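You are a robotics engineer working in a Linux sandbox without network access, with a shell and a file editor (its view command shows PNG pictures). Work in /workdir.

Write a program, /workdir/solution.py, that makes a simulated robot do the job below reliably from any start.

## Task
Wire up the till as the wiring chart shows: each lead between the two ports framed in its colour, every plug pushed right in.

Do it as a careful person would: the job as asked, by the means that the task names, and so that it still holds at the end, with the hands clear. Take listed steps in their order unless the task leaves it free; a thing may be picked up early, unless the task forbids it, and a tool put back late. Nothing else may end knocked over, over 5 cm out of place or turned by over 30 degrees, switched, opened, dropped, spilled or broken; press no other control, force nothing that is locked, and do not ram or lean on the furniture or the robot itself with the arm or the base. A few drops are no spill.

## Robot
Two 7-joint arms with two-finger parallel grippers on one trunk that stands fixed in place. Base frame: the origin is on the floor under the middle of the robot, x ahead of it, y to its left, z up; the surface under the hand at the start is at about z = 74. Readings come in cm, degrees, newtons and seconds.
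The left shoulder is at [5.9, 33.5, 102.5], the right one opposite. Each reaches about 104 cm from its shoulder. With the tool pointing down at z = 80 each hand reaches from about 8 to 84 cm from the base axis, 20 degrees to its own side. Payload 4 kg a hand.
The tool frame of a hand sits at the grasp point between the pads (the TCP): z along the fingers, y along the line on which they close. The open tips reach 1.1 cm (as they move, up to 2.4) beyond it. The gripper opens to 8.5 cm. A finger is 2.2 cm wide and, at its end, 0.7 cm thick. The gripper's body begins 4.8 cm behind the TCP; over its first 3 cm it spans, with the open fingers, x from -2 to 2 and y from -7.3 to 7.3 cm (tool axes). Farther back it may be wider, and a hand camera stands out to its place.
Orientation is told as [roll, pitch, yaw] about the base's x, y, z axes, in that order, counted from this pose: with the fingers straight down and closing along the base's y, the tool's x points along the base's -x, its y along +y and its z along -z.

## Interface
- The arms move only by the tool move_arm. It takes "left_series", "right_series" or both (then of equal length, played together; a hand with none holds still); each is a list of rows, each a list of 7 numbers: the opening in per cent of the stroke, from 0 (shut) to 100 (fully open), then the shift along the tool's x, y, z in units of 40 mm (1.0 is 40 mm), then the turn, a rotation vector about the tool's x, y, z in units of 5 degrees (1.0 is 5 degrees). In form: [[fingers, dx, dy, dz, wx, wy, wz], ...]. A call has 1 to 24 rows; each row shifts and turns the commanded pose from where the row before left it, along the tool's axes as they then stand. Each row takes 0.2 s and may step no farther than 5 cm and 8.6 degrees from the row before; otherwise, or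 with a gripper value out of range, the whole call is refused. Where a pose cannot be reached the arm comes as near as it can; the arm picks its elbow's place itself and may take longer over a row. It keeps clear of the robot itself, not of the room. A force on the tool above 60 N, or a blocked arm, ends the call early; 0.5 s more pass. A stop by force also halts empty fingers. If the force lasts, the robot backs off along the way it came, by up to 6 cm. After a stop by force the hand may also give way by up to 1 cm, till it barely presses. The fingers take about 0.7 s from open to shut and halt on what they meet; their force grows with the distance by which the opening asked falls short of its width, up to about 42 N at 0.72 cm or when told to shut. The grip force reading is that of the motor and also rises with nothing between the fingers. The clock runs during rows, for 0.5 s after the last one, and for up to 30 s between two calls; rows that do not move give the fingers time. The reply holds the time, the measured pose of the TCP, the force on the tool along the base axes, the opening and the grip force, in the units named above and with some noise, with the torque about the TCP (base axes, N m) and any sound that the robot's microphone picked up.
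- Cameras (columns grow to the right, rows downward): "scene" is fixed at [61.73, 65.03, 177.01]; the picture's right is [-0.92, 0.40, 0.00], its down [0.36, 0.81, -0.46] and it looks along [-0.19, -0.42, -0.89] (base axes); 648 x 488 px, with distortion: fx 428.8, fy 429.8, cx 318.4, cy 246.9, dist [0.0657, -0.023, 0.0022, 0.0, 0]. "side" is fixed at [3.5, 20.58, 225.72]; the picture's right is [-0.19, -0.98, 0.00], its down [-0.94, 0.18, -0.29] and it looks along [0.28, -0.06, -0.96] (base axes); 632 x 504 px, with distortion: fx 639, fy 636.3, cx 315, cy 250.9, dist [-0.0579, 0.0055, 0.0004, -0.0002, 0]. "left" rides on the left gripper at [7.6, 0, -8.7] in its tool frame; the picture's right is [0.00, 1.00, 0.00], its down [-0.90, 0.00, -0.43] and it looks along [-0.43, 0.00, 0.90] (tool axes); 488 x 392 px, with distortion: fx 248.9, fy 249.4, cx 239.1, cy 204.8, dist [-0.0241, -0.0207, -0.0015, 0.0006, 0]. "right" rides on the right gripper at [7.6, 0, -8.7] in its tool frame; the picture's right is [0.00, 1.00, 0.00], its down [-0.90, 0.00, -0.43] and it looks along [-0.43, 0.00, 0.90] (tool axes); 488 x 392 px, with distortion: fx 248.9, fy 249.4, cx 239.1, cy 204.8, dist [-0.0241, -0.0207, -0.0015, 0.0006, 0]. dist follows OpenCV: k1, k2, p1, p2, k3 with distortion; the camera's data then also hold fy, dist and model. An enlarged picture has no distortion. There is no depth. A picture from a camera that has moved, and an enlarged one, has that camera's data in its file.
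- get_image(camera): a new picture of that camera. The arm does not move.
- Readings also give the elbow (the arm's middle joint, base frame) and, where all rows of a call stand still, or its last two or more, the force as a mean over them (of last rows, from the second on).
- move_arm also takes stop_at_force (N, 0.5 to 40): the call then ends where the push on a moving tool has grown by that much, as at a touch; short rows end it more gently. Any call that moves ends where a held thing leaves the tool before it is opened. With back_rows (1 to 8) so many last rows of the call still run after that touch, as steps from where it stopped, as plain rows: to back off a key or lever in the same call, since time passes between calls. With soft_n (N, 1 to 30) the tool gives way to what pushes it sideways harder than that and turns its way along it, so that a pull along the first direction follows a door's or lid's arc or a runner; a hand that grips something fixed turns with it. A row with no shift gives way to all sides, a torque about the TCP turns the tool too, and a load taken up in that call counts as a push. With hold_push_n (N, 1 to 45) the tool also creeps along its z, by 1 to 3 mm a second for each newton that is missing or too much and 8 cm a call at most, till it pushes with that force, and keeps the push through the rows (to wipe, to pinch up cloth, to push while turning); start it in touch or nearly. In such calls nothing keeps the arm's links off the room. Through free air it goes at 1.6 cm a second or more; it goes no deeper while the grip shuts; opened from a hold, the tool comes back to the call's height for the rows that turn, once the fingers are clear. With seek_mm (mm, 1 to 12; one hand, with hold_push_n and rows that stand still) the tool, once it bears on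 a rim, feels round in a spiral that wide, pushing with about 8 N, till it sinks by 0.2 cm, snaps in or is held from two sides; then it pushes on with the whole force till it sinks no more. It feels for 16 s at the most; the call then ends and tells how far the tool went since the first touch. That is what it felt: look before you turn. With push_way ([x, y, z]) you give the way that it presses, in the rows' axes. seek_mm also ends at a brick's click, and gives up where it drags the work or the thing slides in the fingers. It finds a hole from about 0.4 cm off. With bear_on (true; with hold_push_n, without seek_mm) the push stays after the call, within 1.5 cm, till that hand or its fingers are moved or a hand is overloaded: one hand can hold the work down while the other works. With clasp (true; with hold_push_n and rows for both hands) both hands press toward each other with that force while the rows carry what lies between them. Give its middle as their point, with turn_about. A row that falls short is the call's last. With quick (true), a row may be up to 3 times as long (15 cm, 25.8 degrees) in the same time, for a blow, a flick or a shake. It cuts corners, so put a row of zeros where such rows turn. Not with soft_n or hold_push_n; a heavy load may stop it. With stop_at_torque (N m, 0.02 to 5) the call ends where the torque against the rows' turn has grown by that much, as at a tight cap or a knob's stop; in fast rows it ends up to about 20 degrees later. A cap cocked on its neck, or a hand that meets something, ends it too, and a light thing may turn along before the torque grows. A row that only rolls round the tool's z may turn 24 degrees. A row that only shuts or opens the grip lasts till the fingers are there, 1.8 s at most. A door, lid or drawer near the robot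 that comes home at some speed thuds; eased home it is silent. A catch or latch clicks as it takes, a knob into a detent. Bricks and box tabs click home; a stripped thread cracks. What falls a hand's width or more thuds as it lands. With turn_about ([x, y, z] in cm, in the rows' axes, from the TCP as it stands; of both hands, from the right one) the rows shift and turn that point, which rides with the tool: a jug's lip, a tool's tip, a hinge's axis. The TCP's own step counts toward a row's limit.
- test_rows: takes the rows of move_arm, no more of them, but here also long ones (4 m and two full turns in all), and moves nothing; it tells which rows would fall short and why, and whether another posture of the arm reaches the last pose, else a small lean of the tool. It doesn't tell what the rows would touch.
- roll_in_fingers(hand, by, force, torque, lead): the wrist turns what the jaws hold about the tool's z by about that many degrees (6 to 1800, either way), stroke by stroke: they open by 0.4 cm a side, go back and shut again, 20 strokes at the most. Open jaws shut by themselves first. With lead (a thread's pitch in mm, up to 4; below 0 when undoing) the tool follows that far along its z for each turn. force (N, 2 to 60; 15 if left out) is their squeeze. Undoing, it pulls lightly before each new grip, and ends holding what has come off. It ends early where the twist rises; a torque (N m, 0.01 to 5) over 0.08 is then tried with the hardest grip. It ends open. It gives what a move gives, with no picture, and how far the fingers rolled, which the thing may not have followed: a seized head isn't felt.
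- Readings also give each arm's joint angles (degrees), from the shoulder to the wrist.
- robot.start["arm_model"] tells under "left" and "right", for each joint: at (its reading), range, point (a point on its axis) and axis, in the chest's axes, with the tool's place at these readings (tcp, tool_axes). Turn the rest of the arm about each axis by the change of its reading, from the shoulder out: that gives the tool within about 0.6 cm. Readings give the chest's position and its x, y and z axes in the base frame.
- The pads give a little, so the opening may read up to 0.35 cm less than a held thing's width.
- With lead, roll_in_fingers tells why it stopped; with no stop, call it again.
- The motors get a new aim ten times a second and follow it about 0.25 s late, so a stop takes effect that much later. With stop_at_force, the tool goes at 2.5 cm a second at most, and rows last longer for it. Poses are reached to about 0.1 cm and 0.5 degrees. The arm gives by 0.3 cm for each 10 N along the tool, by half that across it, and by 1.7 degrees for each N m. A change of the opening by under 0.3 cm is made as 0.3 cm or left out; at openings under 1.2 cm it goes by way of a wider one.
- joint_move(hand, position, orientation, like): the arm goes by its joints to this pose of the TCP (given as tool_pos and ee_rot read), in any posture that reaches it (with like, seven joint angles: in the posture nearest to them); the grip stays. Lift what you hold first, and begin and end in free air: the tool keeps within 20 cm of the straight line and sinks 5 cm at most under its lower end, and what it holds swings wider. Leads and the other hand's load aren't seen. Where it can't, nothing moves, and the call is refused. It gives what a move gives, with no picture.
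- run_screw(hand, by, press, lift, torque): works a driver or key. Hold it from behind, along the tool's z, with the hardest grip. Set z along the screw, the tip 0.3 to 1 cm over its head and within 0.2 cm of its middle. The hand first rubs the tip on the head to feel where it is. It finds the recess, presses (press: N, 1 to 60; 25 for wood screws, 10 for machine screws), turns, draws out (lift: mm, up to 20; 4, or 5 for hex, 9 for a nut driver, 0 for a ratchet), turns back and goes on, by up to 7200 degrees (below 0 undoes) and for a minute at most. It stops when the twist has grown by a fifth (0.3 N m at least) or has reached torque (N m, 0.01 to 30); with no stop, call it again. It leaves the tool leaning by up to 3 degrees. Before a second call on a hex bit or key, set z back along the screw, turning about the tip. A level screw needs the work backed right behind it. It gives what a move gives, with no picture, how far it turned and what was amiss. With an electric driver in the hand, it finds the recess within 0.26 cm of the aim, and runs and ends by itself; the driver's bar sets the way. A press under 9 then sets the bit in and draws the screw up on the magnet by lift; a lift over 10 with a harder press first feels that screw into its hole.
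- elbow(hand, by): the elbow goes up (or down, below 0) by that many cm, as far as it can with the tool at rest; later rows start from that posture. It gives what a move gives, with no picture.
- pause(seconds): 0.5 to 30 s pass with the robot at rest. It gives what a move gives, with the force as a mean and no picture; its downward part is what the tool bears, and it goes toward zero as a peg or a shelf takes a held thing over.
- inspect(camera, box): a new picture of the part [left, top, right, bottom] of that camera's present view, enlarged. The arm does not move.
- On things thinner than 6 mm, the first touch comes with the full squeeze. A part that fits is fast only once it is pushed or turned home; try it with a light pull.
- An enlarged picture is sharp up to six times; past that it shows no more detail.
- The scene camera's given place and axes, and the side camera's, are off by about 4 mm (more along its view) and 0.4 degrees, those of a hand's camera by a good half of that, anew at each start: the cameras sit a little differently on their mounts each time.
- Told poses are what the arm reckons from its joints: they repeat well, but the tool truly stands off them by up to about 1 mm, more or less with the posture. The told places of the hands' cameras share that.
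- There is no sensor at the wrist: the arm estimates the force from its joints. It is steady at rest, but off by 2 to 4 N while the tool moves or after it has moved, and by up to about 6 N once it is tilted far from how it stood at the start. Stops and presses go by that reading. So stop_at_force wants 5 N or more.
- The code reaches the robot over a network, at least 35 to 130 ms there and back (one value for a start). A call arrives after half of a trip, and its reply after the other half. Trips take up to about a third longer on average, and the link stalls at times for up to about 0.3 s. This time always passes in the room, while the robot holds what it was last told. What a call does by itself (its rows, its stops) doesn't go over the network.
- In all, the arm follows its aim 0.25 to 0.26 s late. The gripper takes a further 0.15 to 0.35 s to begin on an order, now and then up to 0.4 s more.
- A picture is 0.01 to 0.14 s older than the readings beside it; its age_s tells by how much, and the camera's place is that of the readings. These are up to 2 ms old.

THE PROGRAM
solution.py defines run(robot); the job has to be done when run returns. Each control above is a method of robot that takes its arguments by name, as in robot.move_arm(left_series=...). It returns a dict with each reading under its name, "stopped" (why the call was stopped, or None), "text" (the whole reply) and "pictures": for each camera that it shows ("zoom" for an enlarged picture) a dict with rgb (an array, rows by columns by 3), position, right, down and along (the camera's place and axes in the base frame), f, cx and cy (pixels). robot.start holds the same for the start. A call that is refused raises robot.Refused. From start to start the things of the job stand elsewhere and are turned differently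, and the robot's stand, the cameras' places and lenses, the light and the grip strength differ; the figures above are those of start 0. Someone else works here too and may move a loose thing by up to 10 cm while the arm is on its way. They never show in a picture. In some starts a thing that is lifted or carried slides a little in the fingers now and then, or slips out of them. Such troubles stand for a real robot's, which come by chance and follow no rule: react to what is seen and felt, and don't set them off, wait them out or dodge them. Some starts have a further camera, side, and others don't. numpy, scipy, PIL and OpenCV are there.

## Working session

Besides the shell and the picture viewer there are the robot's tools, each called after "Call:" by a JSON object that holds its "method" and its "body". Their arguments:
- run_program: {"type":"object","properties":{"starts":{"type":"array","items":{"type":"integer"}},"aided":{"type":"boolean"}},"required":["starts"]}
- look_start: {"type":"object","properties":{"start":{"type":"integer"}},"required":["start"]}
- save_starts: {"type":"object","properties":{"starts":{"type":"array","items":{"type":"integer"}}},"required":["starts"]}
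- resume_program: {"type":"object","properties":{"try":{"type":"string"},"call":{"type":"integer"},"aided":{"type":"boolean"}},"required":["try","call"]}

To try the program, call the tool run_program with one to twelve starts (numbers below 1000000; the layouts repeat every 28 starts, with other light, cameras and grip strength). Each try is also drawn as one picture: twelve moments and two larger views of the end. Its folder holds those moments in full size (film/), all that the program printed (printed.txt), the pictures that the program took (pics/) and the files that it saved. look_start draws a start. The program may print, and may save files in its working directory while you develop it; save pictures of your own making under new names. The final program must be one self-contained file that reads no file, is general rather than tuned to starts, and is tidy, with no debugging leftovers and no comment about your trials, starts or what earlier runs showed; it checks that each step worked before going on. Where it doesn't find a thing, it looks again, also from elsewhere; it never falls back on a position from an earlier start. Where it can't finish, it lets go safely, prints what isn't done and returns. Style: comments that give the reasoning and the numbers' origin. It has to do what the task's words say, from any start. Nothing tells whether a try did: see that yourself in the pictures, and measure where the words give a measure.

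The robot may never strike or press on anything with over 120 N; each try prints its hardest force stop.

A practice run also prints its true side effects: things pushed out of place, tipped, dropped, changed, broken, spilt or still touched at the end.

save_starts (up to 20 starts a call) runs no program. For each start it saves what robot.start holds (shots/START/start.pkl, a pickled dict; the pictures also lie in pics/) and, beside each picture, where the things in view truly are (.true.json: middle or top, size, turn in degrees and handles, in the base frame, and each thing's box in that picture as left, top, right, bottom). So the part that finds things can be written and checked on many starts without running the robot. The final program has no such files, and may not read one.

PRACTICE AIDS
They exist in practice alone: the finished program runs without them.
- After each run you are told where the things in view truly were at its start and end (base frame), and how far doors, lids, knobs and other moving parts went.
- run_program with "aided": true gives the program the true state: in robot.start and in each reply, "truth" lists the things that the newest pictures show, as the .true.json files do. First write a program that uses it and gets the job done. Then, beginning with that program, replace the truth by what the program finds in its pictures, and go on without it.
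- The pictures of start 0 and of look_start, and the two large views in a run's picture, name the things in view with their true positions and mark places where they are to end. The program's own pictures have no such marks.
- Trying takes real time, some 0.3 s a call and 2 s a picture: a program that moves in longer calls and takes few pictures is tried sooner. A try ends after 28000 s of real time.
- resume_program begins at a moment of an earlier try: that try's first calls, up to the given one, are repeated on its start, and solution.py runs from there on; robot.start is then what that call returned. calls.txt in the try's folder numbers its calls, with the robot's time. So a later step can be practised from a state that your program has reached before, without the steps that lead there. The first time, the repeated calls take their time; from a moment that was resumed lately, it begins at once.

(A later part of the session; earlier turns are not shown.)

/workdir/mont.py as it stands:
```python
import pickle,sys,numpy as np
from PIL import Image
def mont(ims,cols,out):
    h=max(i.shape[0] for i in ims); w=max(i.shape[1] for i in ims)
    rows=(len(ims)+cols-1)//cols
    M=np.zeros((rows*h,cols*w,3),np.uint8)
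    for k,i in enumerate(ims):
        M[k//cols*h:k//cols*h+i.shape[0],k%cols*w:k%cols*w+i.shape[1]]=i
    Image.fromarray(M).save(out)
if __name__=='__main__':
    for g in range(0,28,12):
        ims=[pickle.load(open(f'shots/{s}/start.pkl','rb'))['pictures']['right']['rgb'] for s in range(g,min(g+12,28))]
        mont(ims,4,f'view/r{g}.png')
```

View /workdir/view/r0.png

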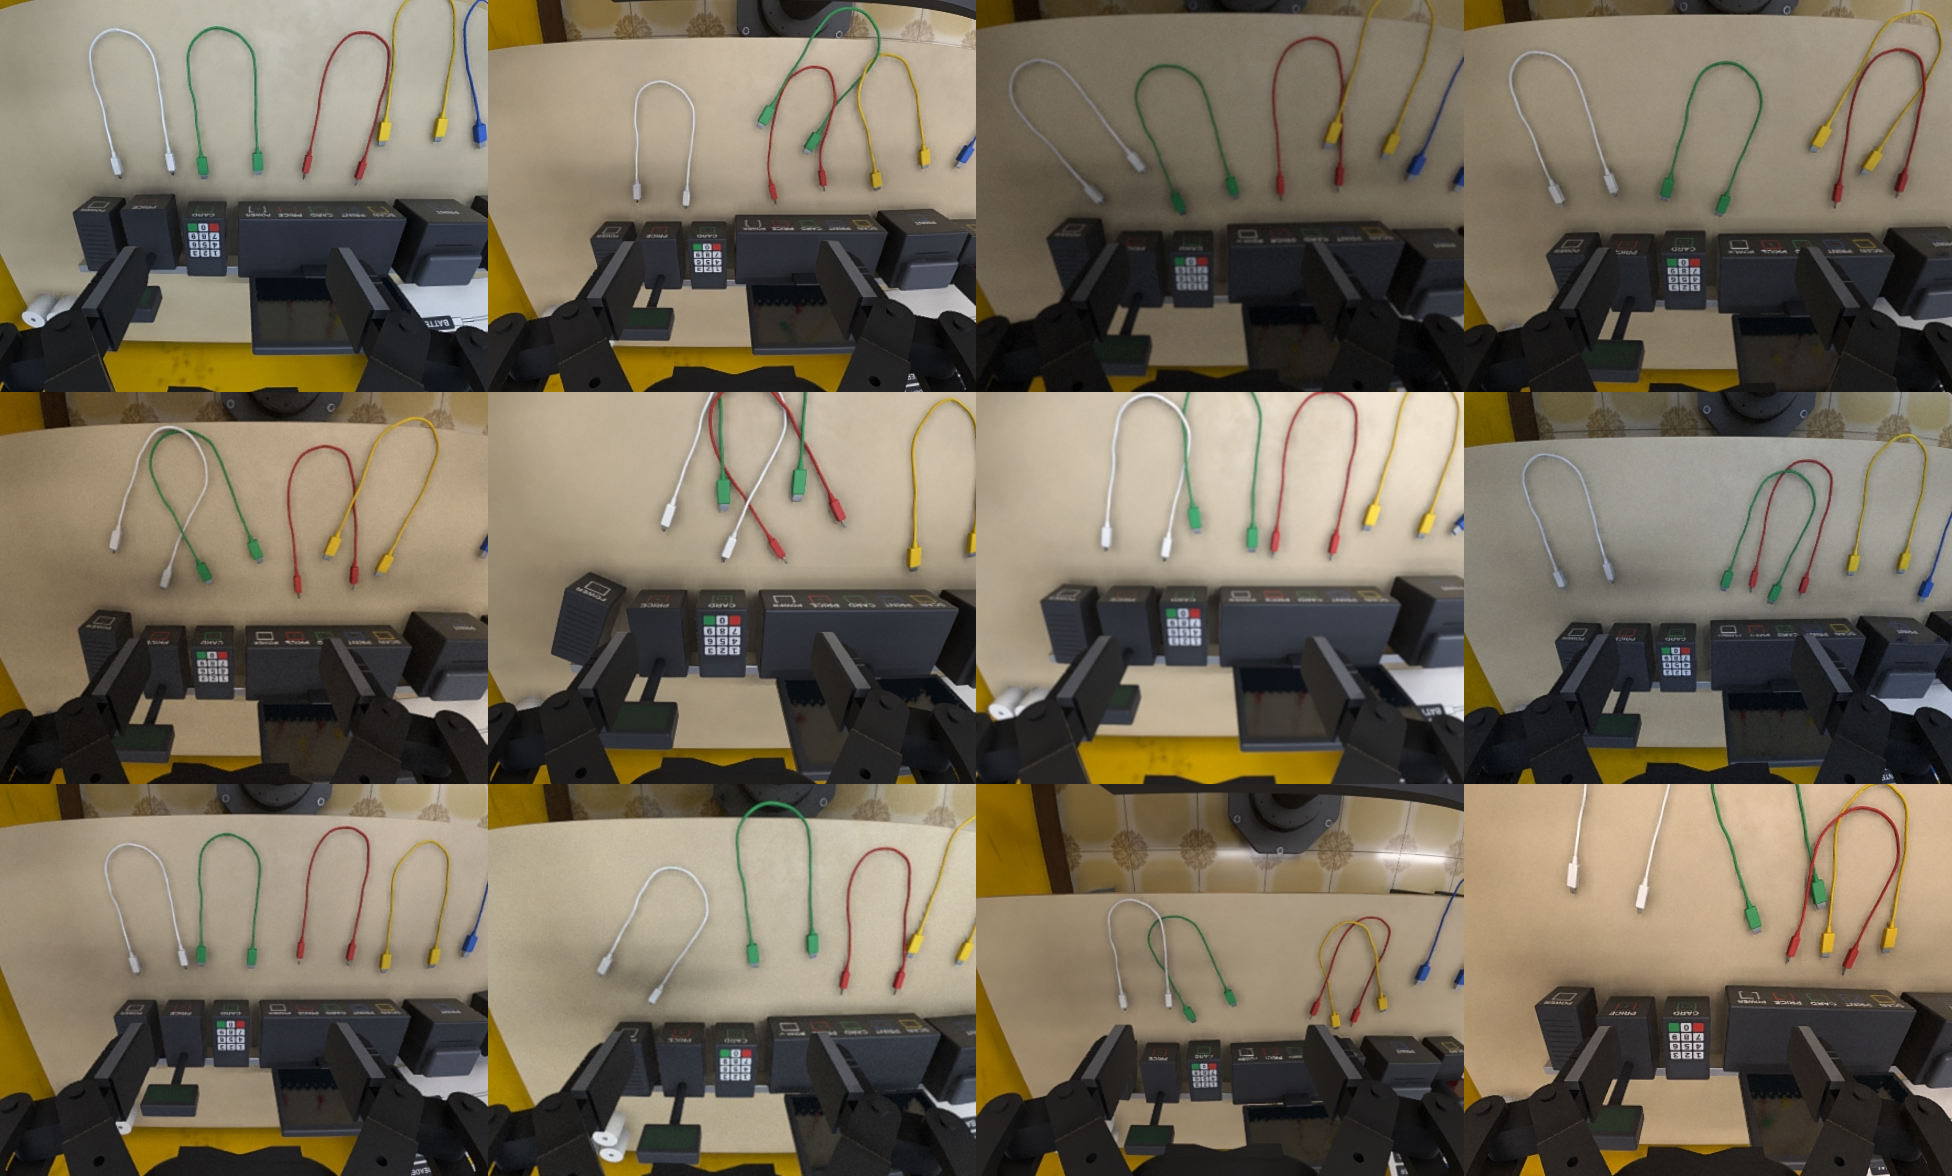

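```bash
cd /workdir; python3 -c "
from mont import *
for g in range(0,28,12):
    ims=[pickle.load(open(f'shots/{s}/start.pkl','rb'))['pictures']['left']['rgb'] for s in range(g,min(g+12,28))]
    mont(ims,4,f'view/l{g}.png')
ims=[pickle.load(open(f'shots/{s}/start.pkl','rb'))['pictures']['side']['rgb'] for s in range(0,9)]
mont(ims,3,f'view/s0.png')
"
python3 -c "
import json
for s in range(28):
    T={}
    for c in ['scene','side','left','right']:
        for t in json.load(open(f'shots/{s}/pics/000_{c}.true.json'))['things']:
            T[(t['name'],tuple(t['centre']))]=t
    print(s,' | '.join(f\"{n[0][:3]} {n[1][0]:.0f},{n[1][1]:.0f},{n[1][2]} y{t.get('yaw')} t{t.get('tilt')}\" for n,t in sorted(T.items()) if 'lead' not in n[0]))
"
```

```text
0 blu 39,37,74.7 y-63.0 t90 | blu 43,28,74.7 y-63.0 t90 | car 63,-20,77.6 y-90.0 t0 | gre 49,-11,74.5 y-86.0 t90 | gre 49,-21,74.5 y-86.0 t90 | red 49,-2,74.6 y-96.0 t90 | red 50,8,74.6 y-96.0 t90 | whi 49,-27,74.6 y-86.0 t90 | whi 49,-37,74.6 y-86.0 t90 | yel 42,20,74.5 y-85.0 t90 | yel 43,11,74.5 y-87.0 t90
1 blu 42,20,74.7 y-108.0 t90 | blu 45,30,74.7 y-108.0 t90 | gre 35,-20,74.5 y-118.0 t90 | gre 40,-11,74.5 y-116.0 t90 | rec 60,12,79.9 y-88.0 t0 | red 47,-8,74.6 y-74.0 t90 | red 50,-17,74.6 y-73.0 t90 | whi 49,-45,74.6 y-98.0 t90 | whi 51,-35,74.6 y-98.0 t90 | yel 42,12,74.5 y-67.0 t90 | yel 47,3,74.5 y-69.0 t90
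2 blu 49,23,74.7 y-101.0 t90 | blu 51,32,74.7 y-101.0 t90 | car 68,-16,77.6 y-90.0 t0 | gre 53,-8,74.5 y-72.0 t90 | gre 56,-18,74.5 y-72.0 t90 | red 51,10,74.6 y-82.0 t90 | red 53,-0,74.6 y-81.0 t90 | whi 48,-24,74.6 y-56.0 t90 | whi 54,-33,74.6 y-56.0 t90 | yel 44,7,74.6 y-100.0 t89 | yel 45,17,74.5 y-100.0 t90
3 blu 52,37,74.7 y-93.0 t90 | blu 52,47,74.7 y-93.0 t90 | car 67,-16,77.6 y-90.0 t0 | gre 52,-18,74.5 y-108.0 t90 | gre 55,-9,74.5 y-108.0 t90 | red 52,22,74.6 y-89.0 t90 | red 54,11,74.6 y-87.0 t90 | whi 51,-28,74.6 y-79.0 t90 | whi 53,-38,74.6 y-79.0 t90 | yel 44,6,74.5 y-112.0 t90 | yel 48,15,74.5 y-111.0 t90
4 blu 45,28,74.7 y-106.0 t90 | blu 48,38,74.7 y-106.0 t90 | gre 46,-13,74.5 y-67.0 t90 | gre 50,-22,74.6 y-66.0 t89 | rec 65,24,79.9 y-92.0 t0 | red 51,5,74.6 y-83.0 t90 | red 53,-5,74.6 y-80.0 t90 | whi 44,-36,74.6 y-113.0 t90 | whi 52,-29,74.6 y-113.0 t90 | yel 46,0,74.6 y-106.0 t89 | yel 49,10,74.5 y-106.0 t90
5 blu 46,45,74.7 y-60.0 t90 | blu 51,37,74.7 y-60.0 t90 | car 68,-16,77.6 y-90.0 t0 | gre 45,-5,74.6 y-89.0 t89 | gre 46,-15,74.6 y-88.0 t90 | red 49,1,74.6 y-56.0 t90 | red 55,-7,74.6 y-53.0 t90 | whi 50,-23,74.6 y-115.0 t90 | whi 54,-14,74.7 y-112.0 t89 | yel 53,25,74.5 y-75.0 t90 | yel 56,15,74.5 y-75.0 t90
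6 blu 39,22,74.7 y-128.0 t90 | blu 46,30,74.7 y-128.0 t90 | gre 40,-24,74.6 y-82.0 t89 | gre 43,-14,74.5 y-88.0 t90 | rec 56,19,79.9 y-89.0 t0 | red 44,-10,74.6 y-92.0 t90 | red 44,-0,74.6 y-92.0 t90 | whi 43,-38,74.6 y-103.0 t90 | whi 44,-28,74.6 y-104.0 t90 | yel 39,5,74.5 y-96.0 t90 | yel 40,15,74.5 y-96.0 t90
7 blu 54,25,74.7 y-92.0 t90 | blu 54,35,74.7 y-92.0 t90 | gre 52,-16,74.5 y-106.0 t90 | gre 54,-6,74.5 y-106.0 t90 | rec 67,19,79.9 y-93.0 t0 | red 52,-11,74.6 y-97.0 t90 | red 53,-1,74.6 y-97.0 t90 | whi 50,-38,74.6 y-81.0 t90 | whi 51,-48,74.6 y-81.0 t90 | yel 48,18,74.5 y-88.0 t90 | yel 48,8,74.5 y-88.0 t90
8 blu 49,32,74.7 y-94.0 t90 | blu 50,42,74.7 y-94.0 t90 | car 68,-16,77.6 y-90.0 t0 | gre 51,-21,74.5 y-93.0 t90 | gre 52,-11,74.5 y-93.0 t90 | red 51,-2,74.6 y-92.0 t90 | red 51,8,74.6 y-92.0 t90 | whi 52,-25,74.6 y-82.0 t90 | whi 53,-35,74.6 y-82.0 t90 | yel 52,26,74.5 y-84.0 t90 | yel 53,16,74.5 y-84.0 t90
9 blu 49,38,74.7 y-95.0 t90 | blu 50,48,74.7 y-95.0 t90 | gre 46,-3,74.5 y-80.0 t90 | gre 48,-13,74.5 y-80.0 t90 | rec 67,28,79.9 y-86.0 t0 | red 53,4,74.6 y-90.0 t90 | red 53,14,74.6 y-90.0 t90 | whi 50,-38,74.6 y-125.0 t90 | whi 55,-30,74.6 y-125.0 t90 | yel 46,15,74.5 y-97.0 t90 | yel 47,25,74.5 y-97.0 t90
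10 blu 48,16,74.7 y-96.0 t90 | blu 50,26,74.7 y-96.0 t90 | gre 54,-24,74.5 y-65.0 t90 | gre 58,-34,74.5 y-65.0 t90 | rec 71,14,79.9 y-92.0 t0 | red 57,-6,74.6 y-101.0 t89 | red 59,4,74.6 y-96.0 t90 | whi 55,-38,74.7 y-90.0 t90 | whi 55,-48,74.6 y-89.0 t90 | yel 56,9,74.6 y-67.0 t90 | yel 60,-0,74.5 y-70.0 t90
11 blu 46,34,74.7 y-60.0 t90 | blu 51,25,74.7 y-60.0 t90 | car 68,-26,77.6 y-90.0 t0 | gre 44,-6,74.5 y-68.0 t90 | gre 48,-15,74.5 y-68.0 t90 | red 53,-9,74.6 y-101.0 t90 | red 55,1,74.6 y-101.0 t90 | whi 42,-41,74.6 y-107.0 t90 | whi 45,-32,74.6 y-107.0 t90 | yel 51,7,74.5 y-85.0 t90 | yel 52,-3,74.5 y-85.0 t90
12 blu 57,28,74.7 y-98.0 t90 | blu 59,18,74.7 y-88.0 t90 | gre 48,-2,74.5 y-80.0 t90 | gre 50,-11,74.6 y-81.0 t89 | rec 73,24,79.9 y-90.0 t0 | red 56,4,74.6 y-87.0 t90 | red 56,-6,74.6 y-87.0 t90 | whi 45,-27,74.6 y-119.0 t90 | whi 50,-18,74.6 y-120.0 t90 | yel 56,14,74.5 y-98.0 t90 | yel 57,24,74.5 y-98.0 t90
13 blu 41,30,74.7 y-98.0 t90 | blu 43,40,74.7 y-98.0 t90 | gre 42,-19,74.5 y-109.0 t90 | gre 45,-9,74.5 y-109.0 t90 | rec 63,24,79.9 y-90.0 t0 | red 50,4,74.6 y-102.0 t90 | red 52,14,74.6 y-102.0 t90 | whi 44,-28,74.6 y-117.0 t90 | whi 49,-19,74.6 y-117.0 t90 | yel 42,9,74.5 y-106.0 t90 | yel 45,19,74.5 y-106.0 t90
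14 blu 61,37,74.7 y-69.0 t90 | blu 65,27,74.7 y-69.0 t90 | gre 58,-16,74.5 y-95.0 t90 | gre 59,-6,74.5 y-88.0 t90 | red 60,-2,74.6 y-82.0 t90 | red 64,-11,74.6 y-81.0 t90 | whi 60,-36,74.6 y-65.0 t90 | whi 64,-45,74.6 y-65.0 t90 | yel 58,14,74.5 y-82.0 t90 | yel 60,4,74.5 y-82.0 t90
15 blu 48,47,74.7 y-77.0 t90 | blu 51,38,74.7 y-77.0 t90 | gre 44,-13,74.5 y-98.0 t90 | gre 45,-3,74.5 y-98.0 t90 | rec 68,28,79.9 y-90.0 t0 | red 54,13,74.6 y-76.0 t90 | red 56,3,74.6 y-76.0 t90 | whi 48,-25,74.6 y-82.0 t90 | whi 49,-35,74.6 y-82.0 t90 | yel 54,21,74.5 y-91.0 t90 | yel 54,31,74.5 y-91.0 t90
16 blu 56,31,74.7 y-92.0 t90 | blu 56,41,74.7 y-92.0 t90 | gre 55,-11,74.5 y-76.0 t90 | gre 58,-21,74.5 y-76.0 t90 | pri 73,-30,84.4 y-90.0 t0 | red 57,-6,74.6 y-101.0 t90 | red 59,3,74.6 y-101.0 t90 | whi 46,-28,74.6 y-93.0 t90 | whi 47,-18,74.6 y-93.0 t90 | yel 58,12,74.5 y-111.0 t90 | yel 62,22,74.5 y-111.0 t90
17 blu 41,17,74.7 y-100.0 t90 | blu 43,27,74.7 y-100.0 t90 | car 68,-20,77.6 y-90.0 t0 | gre 47,-15,74.5 y-57.0 t90 | gre 52,-24,74.5 y-57.0 t90 | red 51,-4,74.6 y-122.0 t90 | red 56,5,74.6 y-122.0 t90 | whi 42,-25,74.6 y-68.0 t90 | whi 46,-34,74.6 y-68.0 t90 | yel 42,11,74.5 y-69.0 t90 | yel 45,2,74.5 y-69.0 t90
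18 blu 44,41,74.7 y-78.0 t90 | blu 46,31,74.7 y-78.0 t90 | gre 44,-16,74.5 y-59.0 t90 | gre 49,-25,74.5 y-59.0 t90 | pri 63,-30,84.4 y-90.0 t0 | red 43,-6,74.6 y-121.0 t90 | red 48,2,74.6 y-121.0 t90 | whi 37,-34,74.7 y-108.0 t89 | whi 40,-26,74.7 y-110.0 t90 | yel 48,11,74.5 y-97.0 t90 | yel 49,21,74.5 y-97.0 t90
19 blu 36,20,74.7 y-117.0 t90 | blu 40,29,74.7 y-117.0 t90 | gre 40,-28,74.5 y-112.0 t90 | gre 43,-19,74.5 y-111.0 t90 | rec 57,18,79.9 y-94.0 t0 | red 43,-2,74.6 y-77.0 t90 | red 44,-12,74.6 y-79.0 t90 | whi 40,-38,74.6 y-65.0 t90 | whi 44,-47,74.6 y-65.0 t90 | yel 39,14,74.5 y-76.0 t90 | yel 42,4,74.5 y-76.0 t90
20 blu 45,22,74.7 y-92.0 t90 | blu 45,32,74.7 y-92.0 t90 | gre 49,-15,74.5 y-85.0 t90 | gre 51,-5,74.5 y-86.0 t90 | pri 68,-35,84.4 y-90.0 t0 | red 50,-9,74.6 y-92.0 t90 | red 51,1,74.6 y-92.0 t90 | whi 42,-31,74.6 y-53.0 t90 | whi 48,-39,74.6 y-53.0 t90 | yel 52,11,74.5 y-113.0 t90 | yel 56,20,74.5 y-113.0 t90
21 blu 48,22,74.7 y-92.0 t90 | blu 49,32,74.7 y-92.0 t90 | gre 47,-11,74.5 y-115.0 t90 | gre 56,-5,74.5 y-122.0 t90 | pri 68,-25,84.4 y-90.0 t0 | red 54,0,74.7 y-92.0 t87 | red 54,10,74.6 y-92.0 t90 | whi 53,-34,74.6 y-94.0 t90 | whi 54,-24,74.6 y-94.0 t90 | yel 48,16,74.5 y-59.0 t90 | yel 54,5,74.6 y-62.0 t89
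22 blu 54,8,74.7 y-91.0 t90 | blu 54,18,74.7 y-90.0 t90 | gre 48,-18,74.6 y-111.0 t89 | gre 52,-10,74.6 y-110.0 t89 | rec 70,14,79.9 y-87.0 t0 | red 60,-5,74.6 y-83.0 t90 | red 62,-15,74.6 y-82.0 t90 | whi 56,-38,74.6 y-88.0 t90 | whi 56,-48,74.6 y-88.0 t90 | yel 56,2,74.5 y-91.0 t90 | yel 56,12,74.5 y-91.0 t90
23 blu 45,42,74.7 y-60.0 t90 | blu 50,34,74.7 y-65.0 t90 | gre 54,-8,74.5 y-81.0 t90 | gre 56,-18,74.5 y-81.0 t90 | rec 66,29,79.9 y-91.0 t0 | red 52,1,74.6 y-111.0 t90 | red 55,11,74.6 y-109.0 t90 | whi 43,-14,74.7 y-72.0 t89 | whi 46,-24,74.6 y-74.0 t90 | yel 45,25,74.5 y-95.0 t90 | yel 46,15,74.6 y-85.0 t90
24 blu 46,20,74.7 y-100.0 t90 | blu 47,30,74.7 y-98.0 t90 | gre 44,-14,74.5 y-102.0 t90 | gre 46,-4,74.5 y-102.0 t90 | rec 66,18,79.9 y-92.0 t0 | red 52,11,74.6 y-86.0 t90 | red 54,0,74.6 y-87.0 t90 | whi 48,-41,74.6 y-100.0 t90 | whi 49,-31,74.6 y-100.0 t90 | yel 50,5,74.5 y-104.0 t90 | yel 54,15,74.5 y-110.0 t90
25 blu 38,42,74.7 y-55.0 t90 | blu 44,34,74.7 y-55.0 t90 | car 58,-20,77.6 y-90.0 t0 | gre 39,-11,74.5 y-69.0 t90 | gre 42,-20,74.5 y-69.0 t90 | red 44,-4,74.6 y-96.0 t90 | red 46,6,74.6 y-91.0 t90 | whi 41,-41,74.6 y-107.0 t90 | whi 44,-32,74.6 y-107.0 t90 | yel 43,11,74.5 y-82.0 t90 | yel 45,2,74.5 y-83.0 t90
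26 blu 58,30,74.7 y-92.0 t90 | blu 59,40,74.7 y-92.0 t90 | gre 50,-13,74.5 y-89.0 t90 | gre 51,-3,74.5 y-90.0 t90 | pri 70,-32,84.4 y-93.0 t0 | red 52,2,74.6 y-81.0 t90 | red 57,-8,74.6 y-72.0 t90 | whi 52,-36,74.6 y-111.0 t90 | whi 56,-26,74.6 y-111.0 t90 | yel 52,22,74.5 y-86.0 t90 | yel 53,12,74.5 y-86.0 t90
27 blu 48,42,74.7 y-75.0 t90 | blu 50,33,74.7 y-75.0 t90 | gre 48,-7,74.5 y-72.0 t90 | gre 52,-16,74.5 y-65.0 t90 | rec 66,28,79.9 y-89.0 t0 | red 52,11,74.6 y-94.0 t90 | red 52,-0,74.6 y-99.0 t90 | whi 44,-32,74.6 y-123.0 t90 | whi 49,-24,74.7 y-125.0 t89 | yel 46,6,74.5 y-120.0 t90 | yel 52,14,74.5 y-125.0 t90
```

View /workdir/view/r12.png

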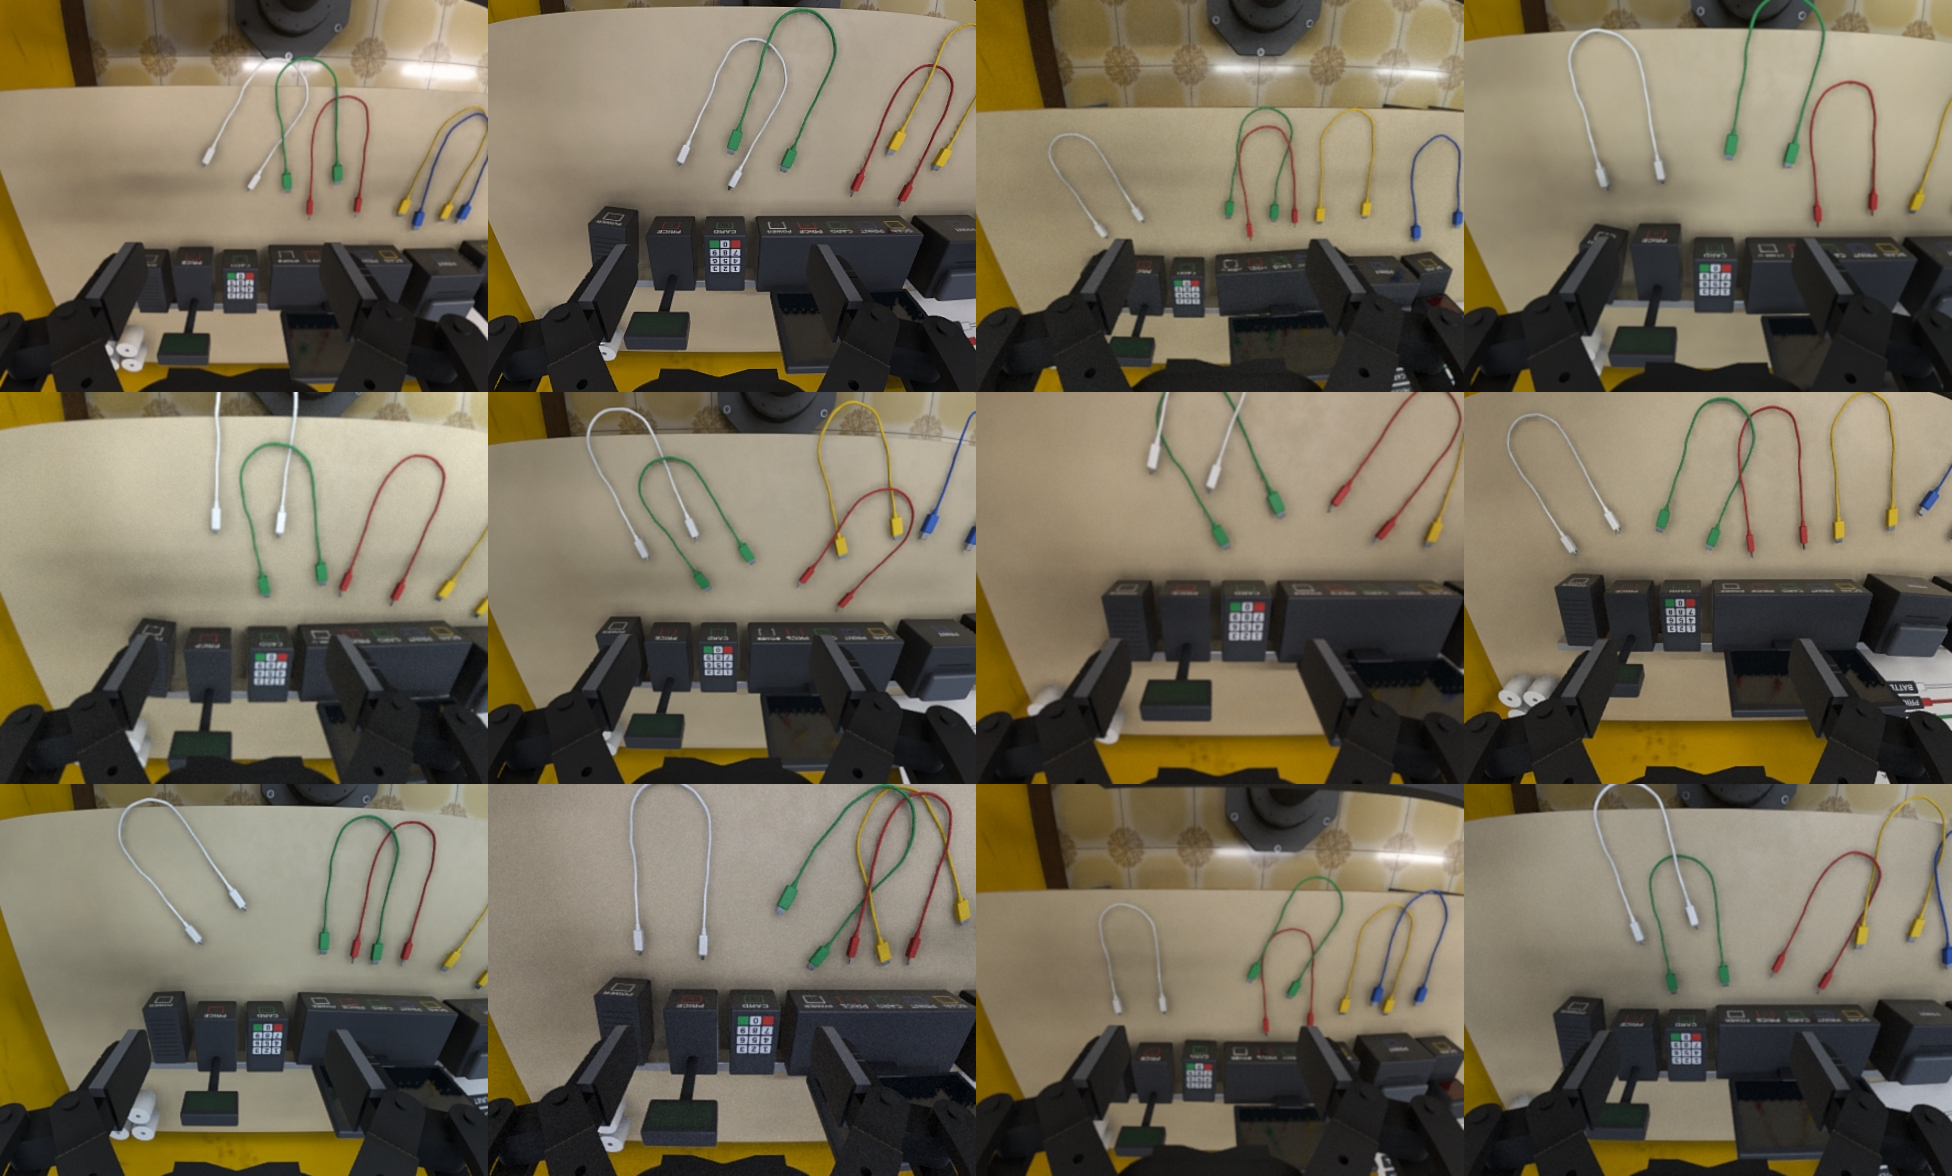

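View /workdir/view/l0.png

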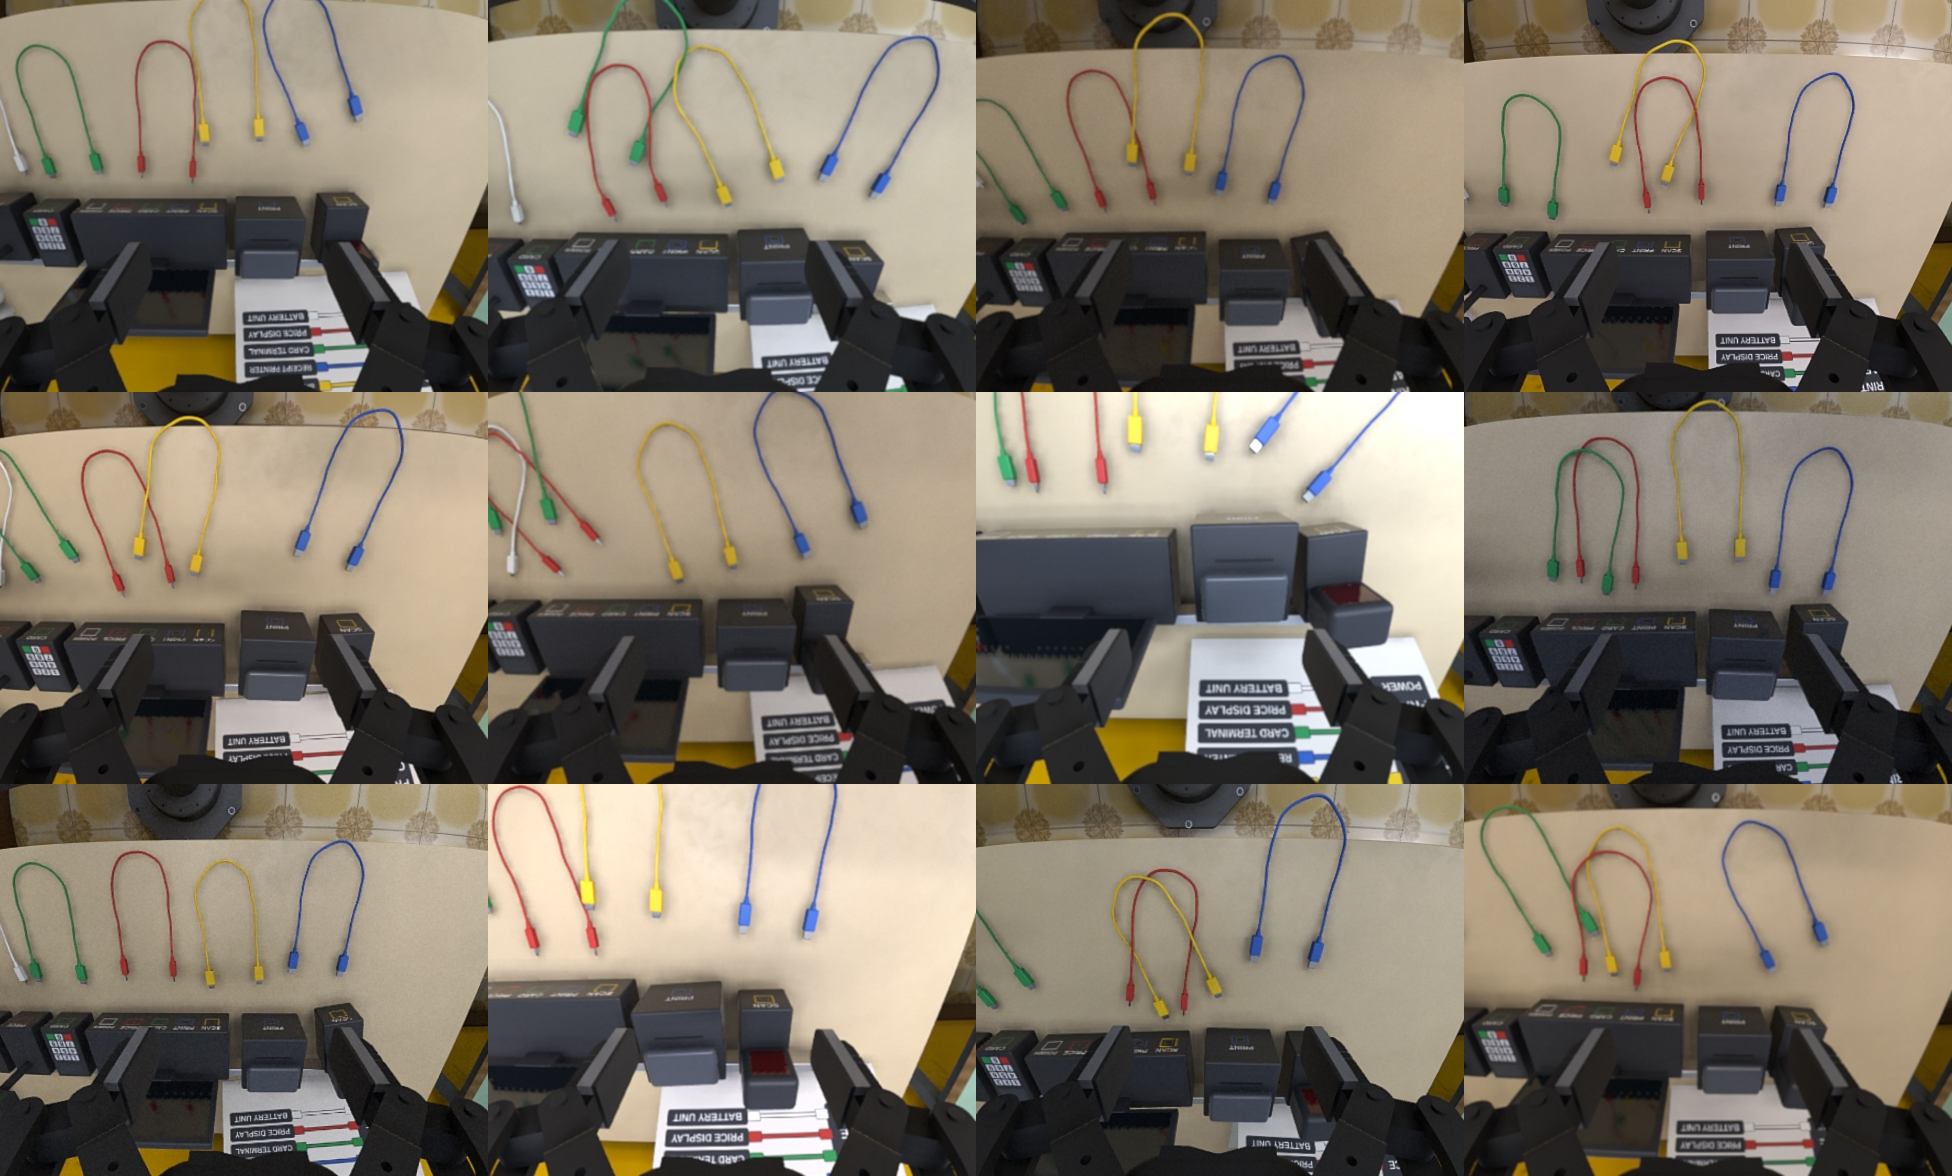

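```bash
cd /workdir; cat > lib0.py <<'E'
import numpy as np, pickle, cv2
from scipy.spatial.transform import Rotation as Rot
R0=np.diag([-1.,1,-1])
def rpy(r,p,y): return Rot.from_euler('xyz',[r,p,y],degrees=True).as_matrix()@R0
class Bot:
    def __init__(s,robot):
        s.r=robot; s.last=robot.start; s.grip={'left':100,'right':100}; s.n=0
    def pose(s,h): return np.array(s.last[h+'_tool_pos']),rpy(*s.last[h+'_ee_rot'])
    def rows(s,h,p,R,grip,step=4.5,turn=8):
        p0,Ra=s.pose(h); w=Rot.from_matrix(Ra.T@R).as_rotvec()
        n=max(1,int(np.ceil(max(np.linalg.norm(p-p0)/step,np.degrees(np.linalg.norm(w))/turn))))
        out=[]
        for i in range(n):
            Ri=Ra@Rot.from_rotvec(w*i/n).as_matrix()
            out.append([grip,*(Ri.T@(p-p0)/n/4),*(np.degrees(w)/n/5)])
        return [[float(v) for v in r] for r in out]
    def go(s,h,p,R,grip=None,step=4.5,turn=8,**kw):
        if grip is not None: s.grip[h]=grip
        rows=s.rows(h,np.array(p,float),R,s.grip[h],step,turn)
        for i in range(0,len(rows),24):
            s.last=s.r.move_arm(**{h+'_series':rows[i:i+24]},**kw)
            if s.last['stopped']: break
        s.say(h,'go')
        return s.last
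    def say(s,h,tag):
        L=s.last
        print(tag,h,'t',L['time'],L[h+'_tool_pos'],L[h+'_ee_rot'],'F',L[h+'_force'],'T',L[h+'_wrist_torque'],'gap',L[h+'_finger_gap'],L[h+'_grasp_force'],'stop',L['stopped'])
    def pic(s,h,name,box=None):
        r=s.r.get_image(camera=h) if box is None else s.r.inspect(camera=h,box=box)
        pickle.dump(r,open(name+'.pkl','wb'))
        return r
E
cat lib0.py > solution.py; cat >> solution.py <<'E'
def run(robot):
    b=Bot(robot)
    for t in robot.start.get('truth',[]): print(t)
    r=b.go('left',[40,35,105],rpy(0,0,0))
    print(r['text']); print(r.keys(), r['pictures'].keys())
    b.go('right',[48,-30,88],rpy(0,-35,0)); r=b.pic('right','a'); print(r['text'],r.keys())
    for t in r.get('truth',[]): print(t)
    b.go('right',[50,0,86],rpy(0,-35,0)); r=b.pic('right','b')
    r=b.pic('right','b2',[120,100,360,290]); print(r['text']); print({k:v for k,v in r['pictures']['zoom'].items() if k!='rgb'},r['pictures']['zoom']['rgb'].shape)
    r=b.pic('right','b3',[200,150,280,215]); print({k:v for k,v in r['pictures']['zoom'].items() if k!='rgb'},r['pictures']['zoom']['rgb'].shape)
    for t in r.get('truth',[]): print(t)
    b.go('right',[45,-15,100],rpy(0,0,0))
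    b.go('left',[50,26,86],rpy(0,-35,0)); r=b.pic('left','c')
    for t in r.get('truth',[]): print(t)
    b.go('left',[45,25,100],rpy(0,0,0))
E
```

```text
(no output)
```

Call:
{"method": "run_program", "body": {"starts": [0], "aided": true}}

```text
start 0: the program ran to its end; ended at 20 s after 11 calls; force stops 0; side effects: none; picture: runs/003_start0/film.png
truly, at the start (base frame, cm): yellow lead middle [30.1, 14.5, 74.3]; yellow plug middle [43.2, 10.6, 74.5], turned -87.0 degrees; yellow plug middle [42.3, 20.5, 74.5], turned -85.0 degrees; blue lead middle [29.5, 27.2, 74.3]; blue plug middle [43.2, 28.5, 74.7], turned -63.0 degrees; blue plug middle [38.7, 37.4, 74.7], turned -63.0 degrees; green lead middle [36.4, -16.9, 74.3]; green plug middle [48.6, -11.0, 74.5], turned -86.0 degrees; green plug middle [49.3, -20.9, 74.5], turned -86.0 degrees; red lead middle [37.0, 4.2, 74.3]; red plug middle [50.4, 7.9, 74.6], turned -96.0 degrees; red plug middle [49.3, -2.1, 74.6], turned -96.0 degrees; white lead middle [36.3, -32.5, 74.3]; white plug middle [48.6, -26.7, 74.6], turned -86.0 degrees; white plug middle [49.3, -36.6, 74.6], turned -86.0 degrees; card terminal middle [63.0, -20.5, 77.6], turned -90.0 degrees
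truly, at the end (base frame, cm): yellow lead middle [30.1, 14.5, 74.3]; yellow plug middle [43.2, 10.6, 74.5], turned -87.0 degrees; yellow plug middle [42.3, 20.5, 74.5], turned -85.0 degrees; blue lead middle [29.5, 27.2, 74.3]; blue plug middle [43.2, 28.5, 74.7], turned -63.0 degrees; blue plug middle [38.7, 37.4, 74.7], turned -63.0 degrees; green lead middle [36.4, -16.9, 74.3]; green plug middle [48.6, -11.0, 74.5], turned -86.0 degrees; green plug middle [49.3, -20.9, 74.5], turned -86.0 degrees; red lead middle [37.0, 4.2, 74.3]; red plug middle [50.4, 7.9, 74.6], turned -96.0 degrees; red plug middle [49.3, -2.1, 74.6], turned -96.0 degrees; white lead middle [36.3, -32.5, 74.3]; white plug middle [48.6, -26.7, 74.6], turned -86.0 degrees; white plug middle [49.3, -36.6, 74.6], turned -86.0 degrees; receipt printer middle [62.5, 22.4, 79.9], turned -90.0 degrees
 t 15.2 [49.96, 25.96, 85.94] [-0.2, -34.4, 0.3] F [-0.3, 1.9, 1.6] T [-0.27, -0.01, -0.01] gap 8.51 0.1 stop None
{'name': 'yellow lead', 'centre': [30.1, 14.5, 74.3], 'corners': [[40.8, 10.4, 74.5], [40.0, 20.3, 74.5], [23.2, 17.5, 74.2], [23.6, 10.8, 74.2]], 'top_z': 74.6}
{'name': 'yellow plug', 'centre': [43.2, 10.6, 74.5], 'size': [1.8, 1.1, 5.1], 'yaw': -87.0, 'tilt': 90, 'foot_top_z': [74.0, 75.1]}
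{'name': 'yellow plug', 'centre': [42.3, 20.5, 74.5], 'size': [1.8, 1.1, 5.1], 'yaw': -85.0, 'tilt': 90, 'foot_top_z': [74.0, 75.1]}
{'name': 'blue lead', 'centre': [29.5, 27.2, 74.3], 'corners': [[40.9, 27.4, 74.7], [36.4, 36.3, 74.7], [21.7, 26.1, 74.2], [25.2, 21.1, 74.2]], 'top_z': 74.7}
{'name': 'blue plug', 'centre': [43.2, 28.5, 74.7], 'size': [1.7, 1.4, 5.5], 'yaw': -63.0, 'tilt': 90, 'foot_top_z': [74.0, 75.4]}
{'name': 'blue plug', 'centre': [38.7, 37.4, 74.7], 'size': [1.7, 1.4, 5.5], 'yaw': -63.0, 'tilt': 90, 'foot_top_z': [74.0, 75.4]}
{'name': 'green lead', 'centre': [36.4, -16.9, 74.3], 'corners': [[47.0, -21.1, 74.5], [46.2, -11.1, 74.5], [29.6, -13.9, 74.2], [29.9, -21.1, 74.2]], 'top_z': 74.6}
{'name': 'green plug', 'centre': [48.6, -11.0, 74.5], 'size': [1.8, 1.1, 5.1], 'yaw': -86.0, 'tilt': 90, 'foot_top_z': [74.0, 75.1]}
{'name': 'green plug', 'centre': [49.3, -20.9, 74.5], 'size': [1.8, 1.1, 5.1], 'yaw': -86.0, 'tilt': 90, 'foot_top_z': [74.0, 75.1]}
{'name': 'red lead', 'centre': [37.0, 4.2, 74.3], 'corners': [[47.8, 8.2, 74.6], [30.3, 8.3, 74.2], [29.4, 2.0, 74.2], [46.7, -1.8, 74.6]], 'top_z': 74.6}
{'name': 'red plug', 'centre': [50.4, 7.9, 74.6], 'size': [1.2, 1.2, 5.6], 'yaw': -96.0, 'tilt': 90, 'foot_top_z': [74.0, 75.2]}
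{'name': 'red plug', 'centre': [49.3, -2.1, 74.6], 'size': [1.2, 1.2, 5.6], 'yaw': -96.0, 'tilt': 90, 'foot_top_z': [74.0, 75.2]}
{'name': 'white lead', 'centre': [36.3, -32.5, 74.3], 'corners': [[46.9, -36.8, 74.6], [46.2, -26.8, 74.6], [29.5, -29.5, 74.2], [29.8, -36.7, 74.2]], 'top_z': 74.7}
{'name': 'white plug', 'centre': [48.6, -26.7, 74.6], 'size': [1.3, 1.3, 5.2], 'yaw': -86.0, 'tilt': 90, 'foot_top_z': [74.0, 75.3]}
{'name': 'white plug', 'centre': [49.3, -36.6, 74.6], 'size': [1.3, 1.3, 5.2], 'yaw': -86.0, 'tilt': 90, 'foot_top_z': [74.0, 75.3]}
{'name': 'receipt printer', 'centre': [62.5, 22.4, 79.9], 'size': [12.5, 13.0, 11.8], 'yaw': -90.0, 'tilt': 0, 'foot_top_z': [74.0, 85.8]}
go left t 19.7 [44.88, 24.99, 99.96] [0.3, -0.3, -0.2] F [0.1, -0.8, 0.9] T [0.13, 0.0, -0.08] gap 8.51 0.1 stop None
```

```bash
cd /workdir; ls -R runs/003_start0; grep -v "^{'name" runs/003_start0/printed.txt; cat runs/003_start0/calls.txt
```

```text
runs/003_start0:
a.pkl
b.pkl
b2.pkl
b3.pkl
c.pkl
calls.txt
film
film.png
pics
printed.txt
solution.py

runs/003_start0/film:
00_0s.png
01_0s.png
02_6s.png
03_6s.png
04_6s.png
05_11s.png
06_11s.png
07_20s.png
08_20s.png
09_20s.png
10_20s.png
11_20s.png

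runs/003_start0/pics:
000_left.json
000_left.png
000_right.json
000_right.png
000_scene.json
000_scene.png
000_side.json
000_side.png
004_right.json
004_right.png
006_right.json
006_right.png
007_zoom.json
007_zoom.png
008_zoom.json
008_zoom.png
012_left.json
012_left.png
go left t 1.8 [40.0, 34.97, 105.0] [-0.1, -0.2, 0.0] F [-0.9, 0.2, 0.0] T [0.13, -0.39, 0.02] gap 8.51 0.0 stop None
time: 1.8
left_tool_pos: [40.0, 34.97, 105.0]
left_ee_rot: [-0.1, -0.2, 0.0]
left_force: [-0.9, 0.2, 0.0]
left_wrist_torque: [0.13, -0.39, 0.02]
left_finger_gap: 8.51
left_grasp_force: 0.0
left_joint angles: [-47.2, 9.2, -50.2, 99.4, 7.2, 74.6, 175.5]
left_elbow: [9.7, 38.1, 144.09]
right_tool_pos: [43.73, -14.21, 110.08]
right_ee_rot: [0.0, 0.0, -0.1]
right_force: [0.6, 1.2, -0.5]
right_wrist_torque: [-0.17, 0.08, -0.03]
right_finger_gap: 8.51
right_grasp_force: 0.1
right_joint angles: [1.3, 18.2, -35.8, 78.1, 10.5, 87.0, 143.6]
right_elbow: [18.81, -33.4, 142.6]
left joints allow a turn about the tool's z of: [0.0, -350.0]
chest position: [0.01, 0.0, 102.49]
chest axes: [[1.0, 0.0, 0.0], [0.0, 1.0, 0.0], [0.0, 0.0, 1.0]]
dict_keys(['stopped', 'text', 'time', 'left_tool_pos', 'left_ee_rot', 'left_force', 'left_wrist_torque', 'left_finger_gap', 'left_grasp_force', 'left_joint angles', 'left_elbow', 'right_tool_pos', 'right_ee_rot', 'right_force', 'right_wrist_torque', 'right_finger_gap', 'right_grasp_force', 'right_joint angles', 'right_elbow', "left joints allow a turn about the tool's z of", 'chest position', 'chest axes', 'truth', 'pictures']) dict_keys([])
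go right t 5.8 [47.96, -30.04, 87.98] [-0.1, -35.0, -0.1] F [0.6, -0.5, 0.9] T [0.14, 0.06, 0.19] gap 8.51 0.1 stop None
taken dict_keys(['stopped', 'text', 'taken', 'truth', 'pictures'])
go right t 8.5 [49.97, -0.03, 86.09] [-0.1, -34.9, 0.2] F [-1.3, -0.2, 0.4] T [0.07, -0.26, 0.11] gap 8.51 0.1 stop None
2.01 times; it has an f, cx and cy of its own
{'position': array([38.79, -0.14, 88.87]), 'right': array([-0.002 ,  1.    , -0.0021]), 'down': array([0.493 , 0.0027, 0.87  ]), 'along': array([ 8.70e-01,  7.00e-04, -4.93e-01]), 'f': 499.7, 'cx': 242.2, 'cy': 215.2, 'age_s': 0.013} (392, 488, 3)
{'position': array([38.79, -0.13, 88.88]), 'right': array([-0.0023,  1.    , -0.0017]), 'down': array([0.4928, 0.0026, 0.8701]), 'along': array([ 0.8701,  0.0011, -0.4928]), 'f': 1502.6, 'cx': 238.5, 'cy': 330.2, 'age_s': 0.029} (392, 488, 3)
go right t 11.1 [45.03, -14.99, 99.82] [0.2, 0.0, 0.1] F [0.4, -0.4, -0.4] T [0.07, 0.16, 0.03] gap 8.51 0.1 stop None
go left t 15.2 [49.96, 25.96, 85.94] [-0.2, -34.4, 0.3] F [-0.3, 1.9, 1.6] T [-0.27, -0.01, -0.01] gap 8.51 0.1 stop None
go left t 19.7 [44.88, 24.99, 99.96] [0.3, -0.3, -0.2] F [0.1, -0.8, 0.9] T [0.13, 0.0, -0.08] gap 8.51 0.1 stop None
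1 1.8 s move_arm
2 5.8 s move_arm
3 5.8 s get_image
4 8.5 s move_arm
5 8.5 s get_image
6 8.6 s inspect
7 8.6 s inspect
8 11.1 s move_arm
9 15.2 s move_arm
10 15.2 s get_image
11 19.7 s move_arm
```

```bash
cd /workdir; python3 -c "
from mont import *
import cv2
ims=[cv2.resize(np.array(Image.open('runs/003_start0/pics/'+n+'.png').convert('RGB')),None,fx=1.5,fy=1.5,interpolation=cv2.INTER_CUBIC) for n in ['004_right','006_right','007_zoom','008_zoom','012_left']]
mont(ims,2,'view/a.png')
"
```

```text
(no output)
```

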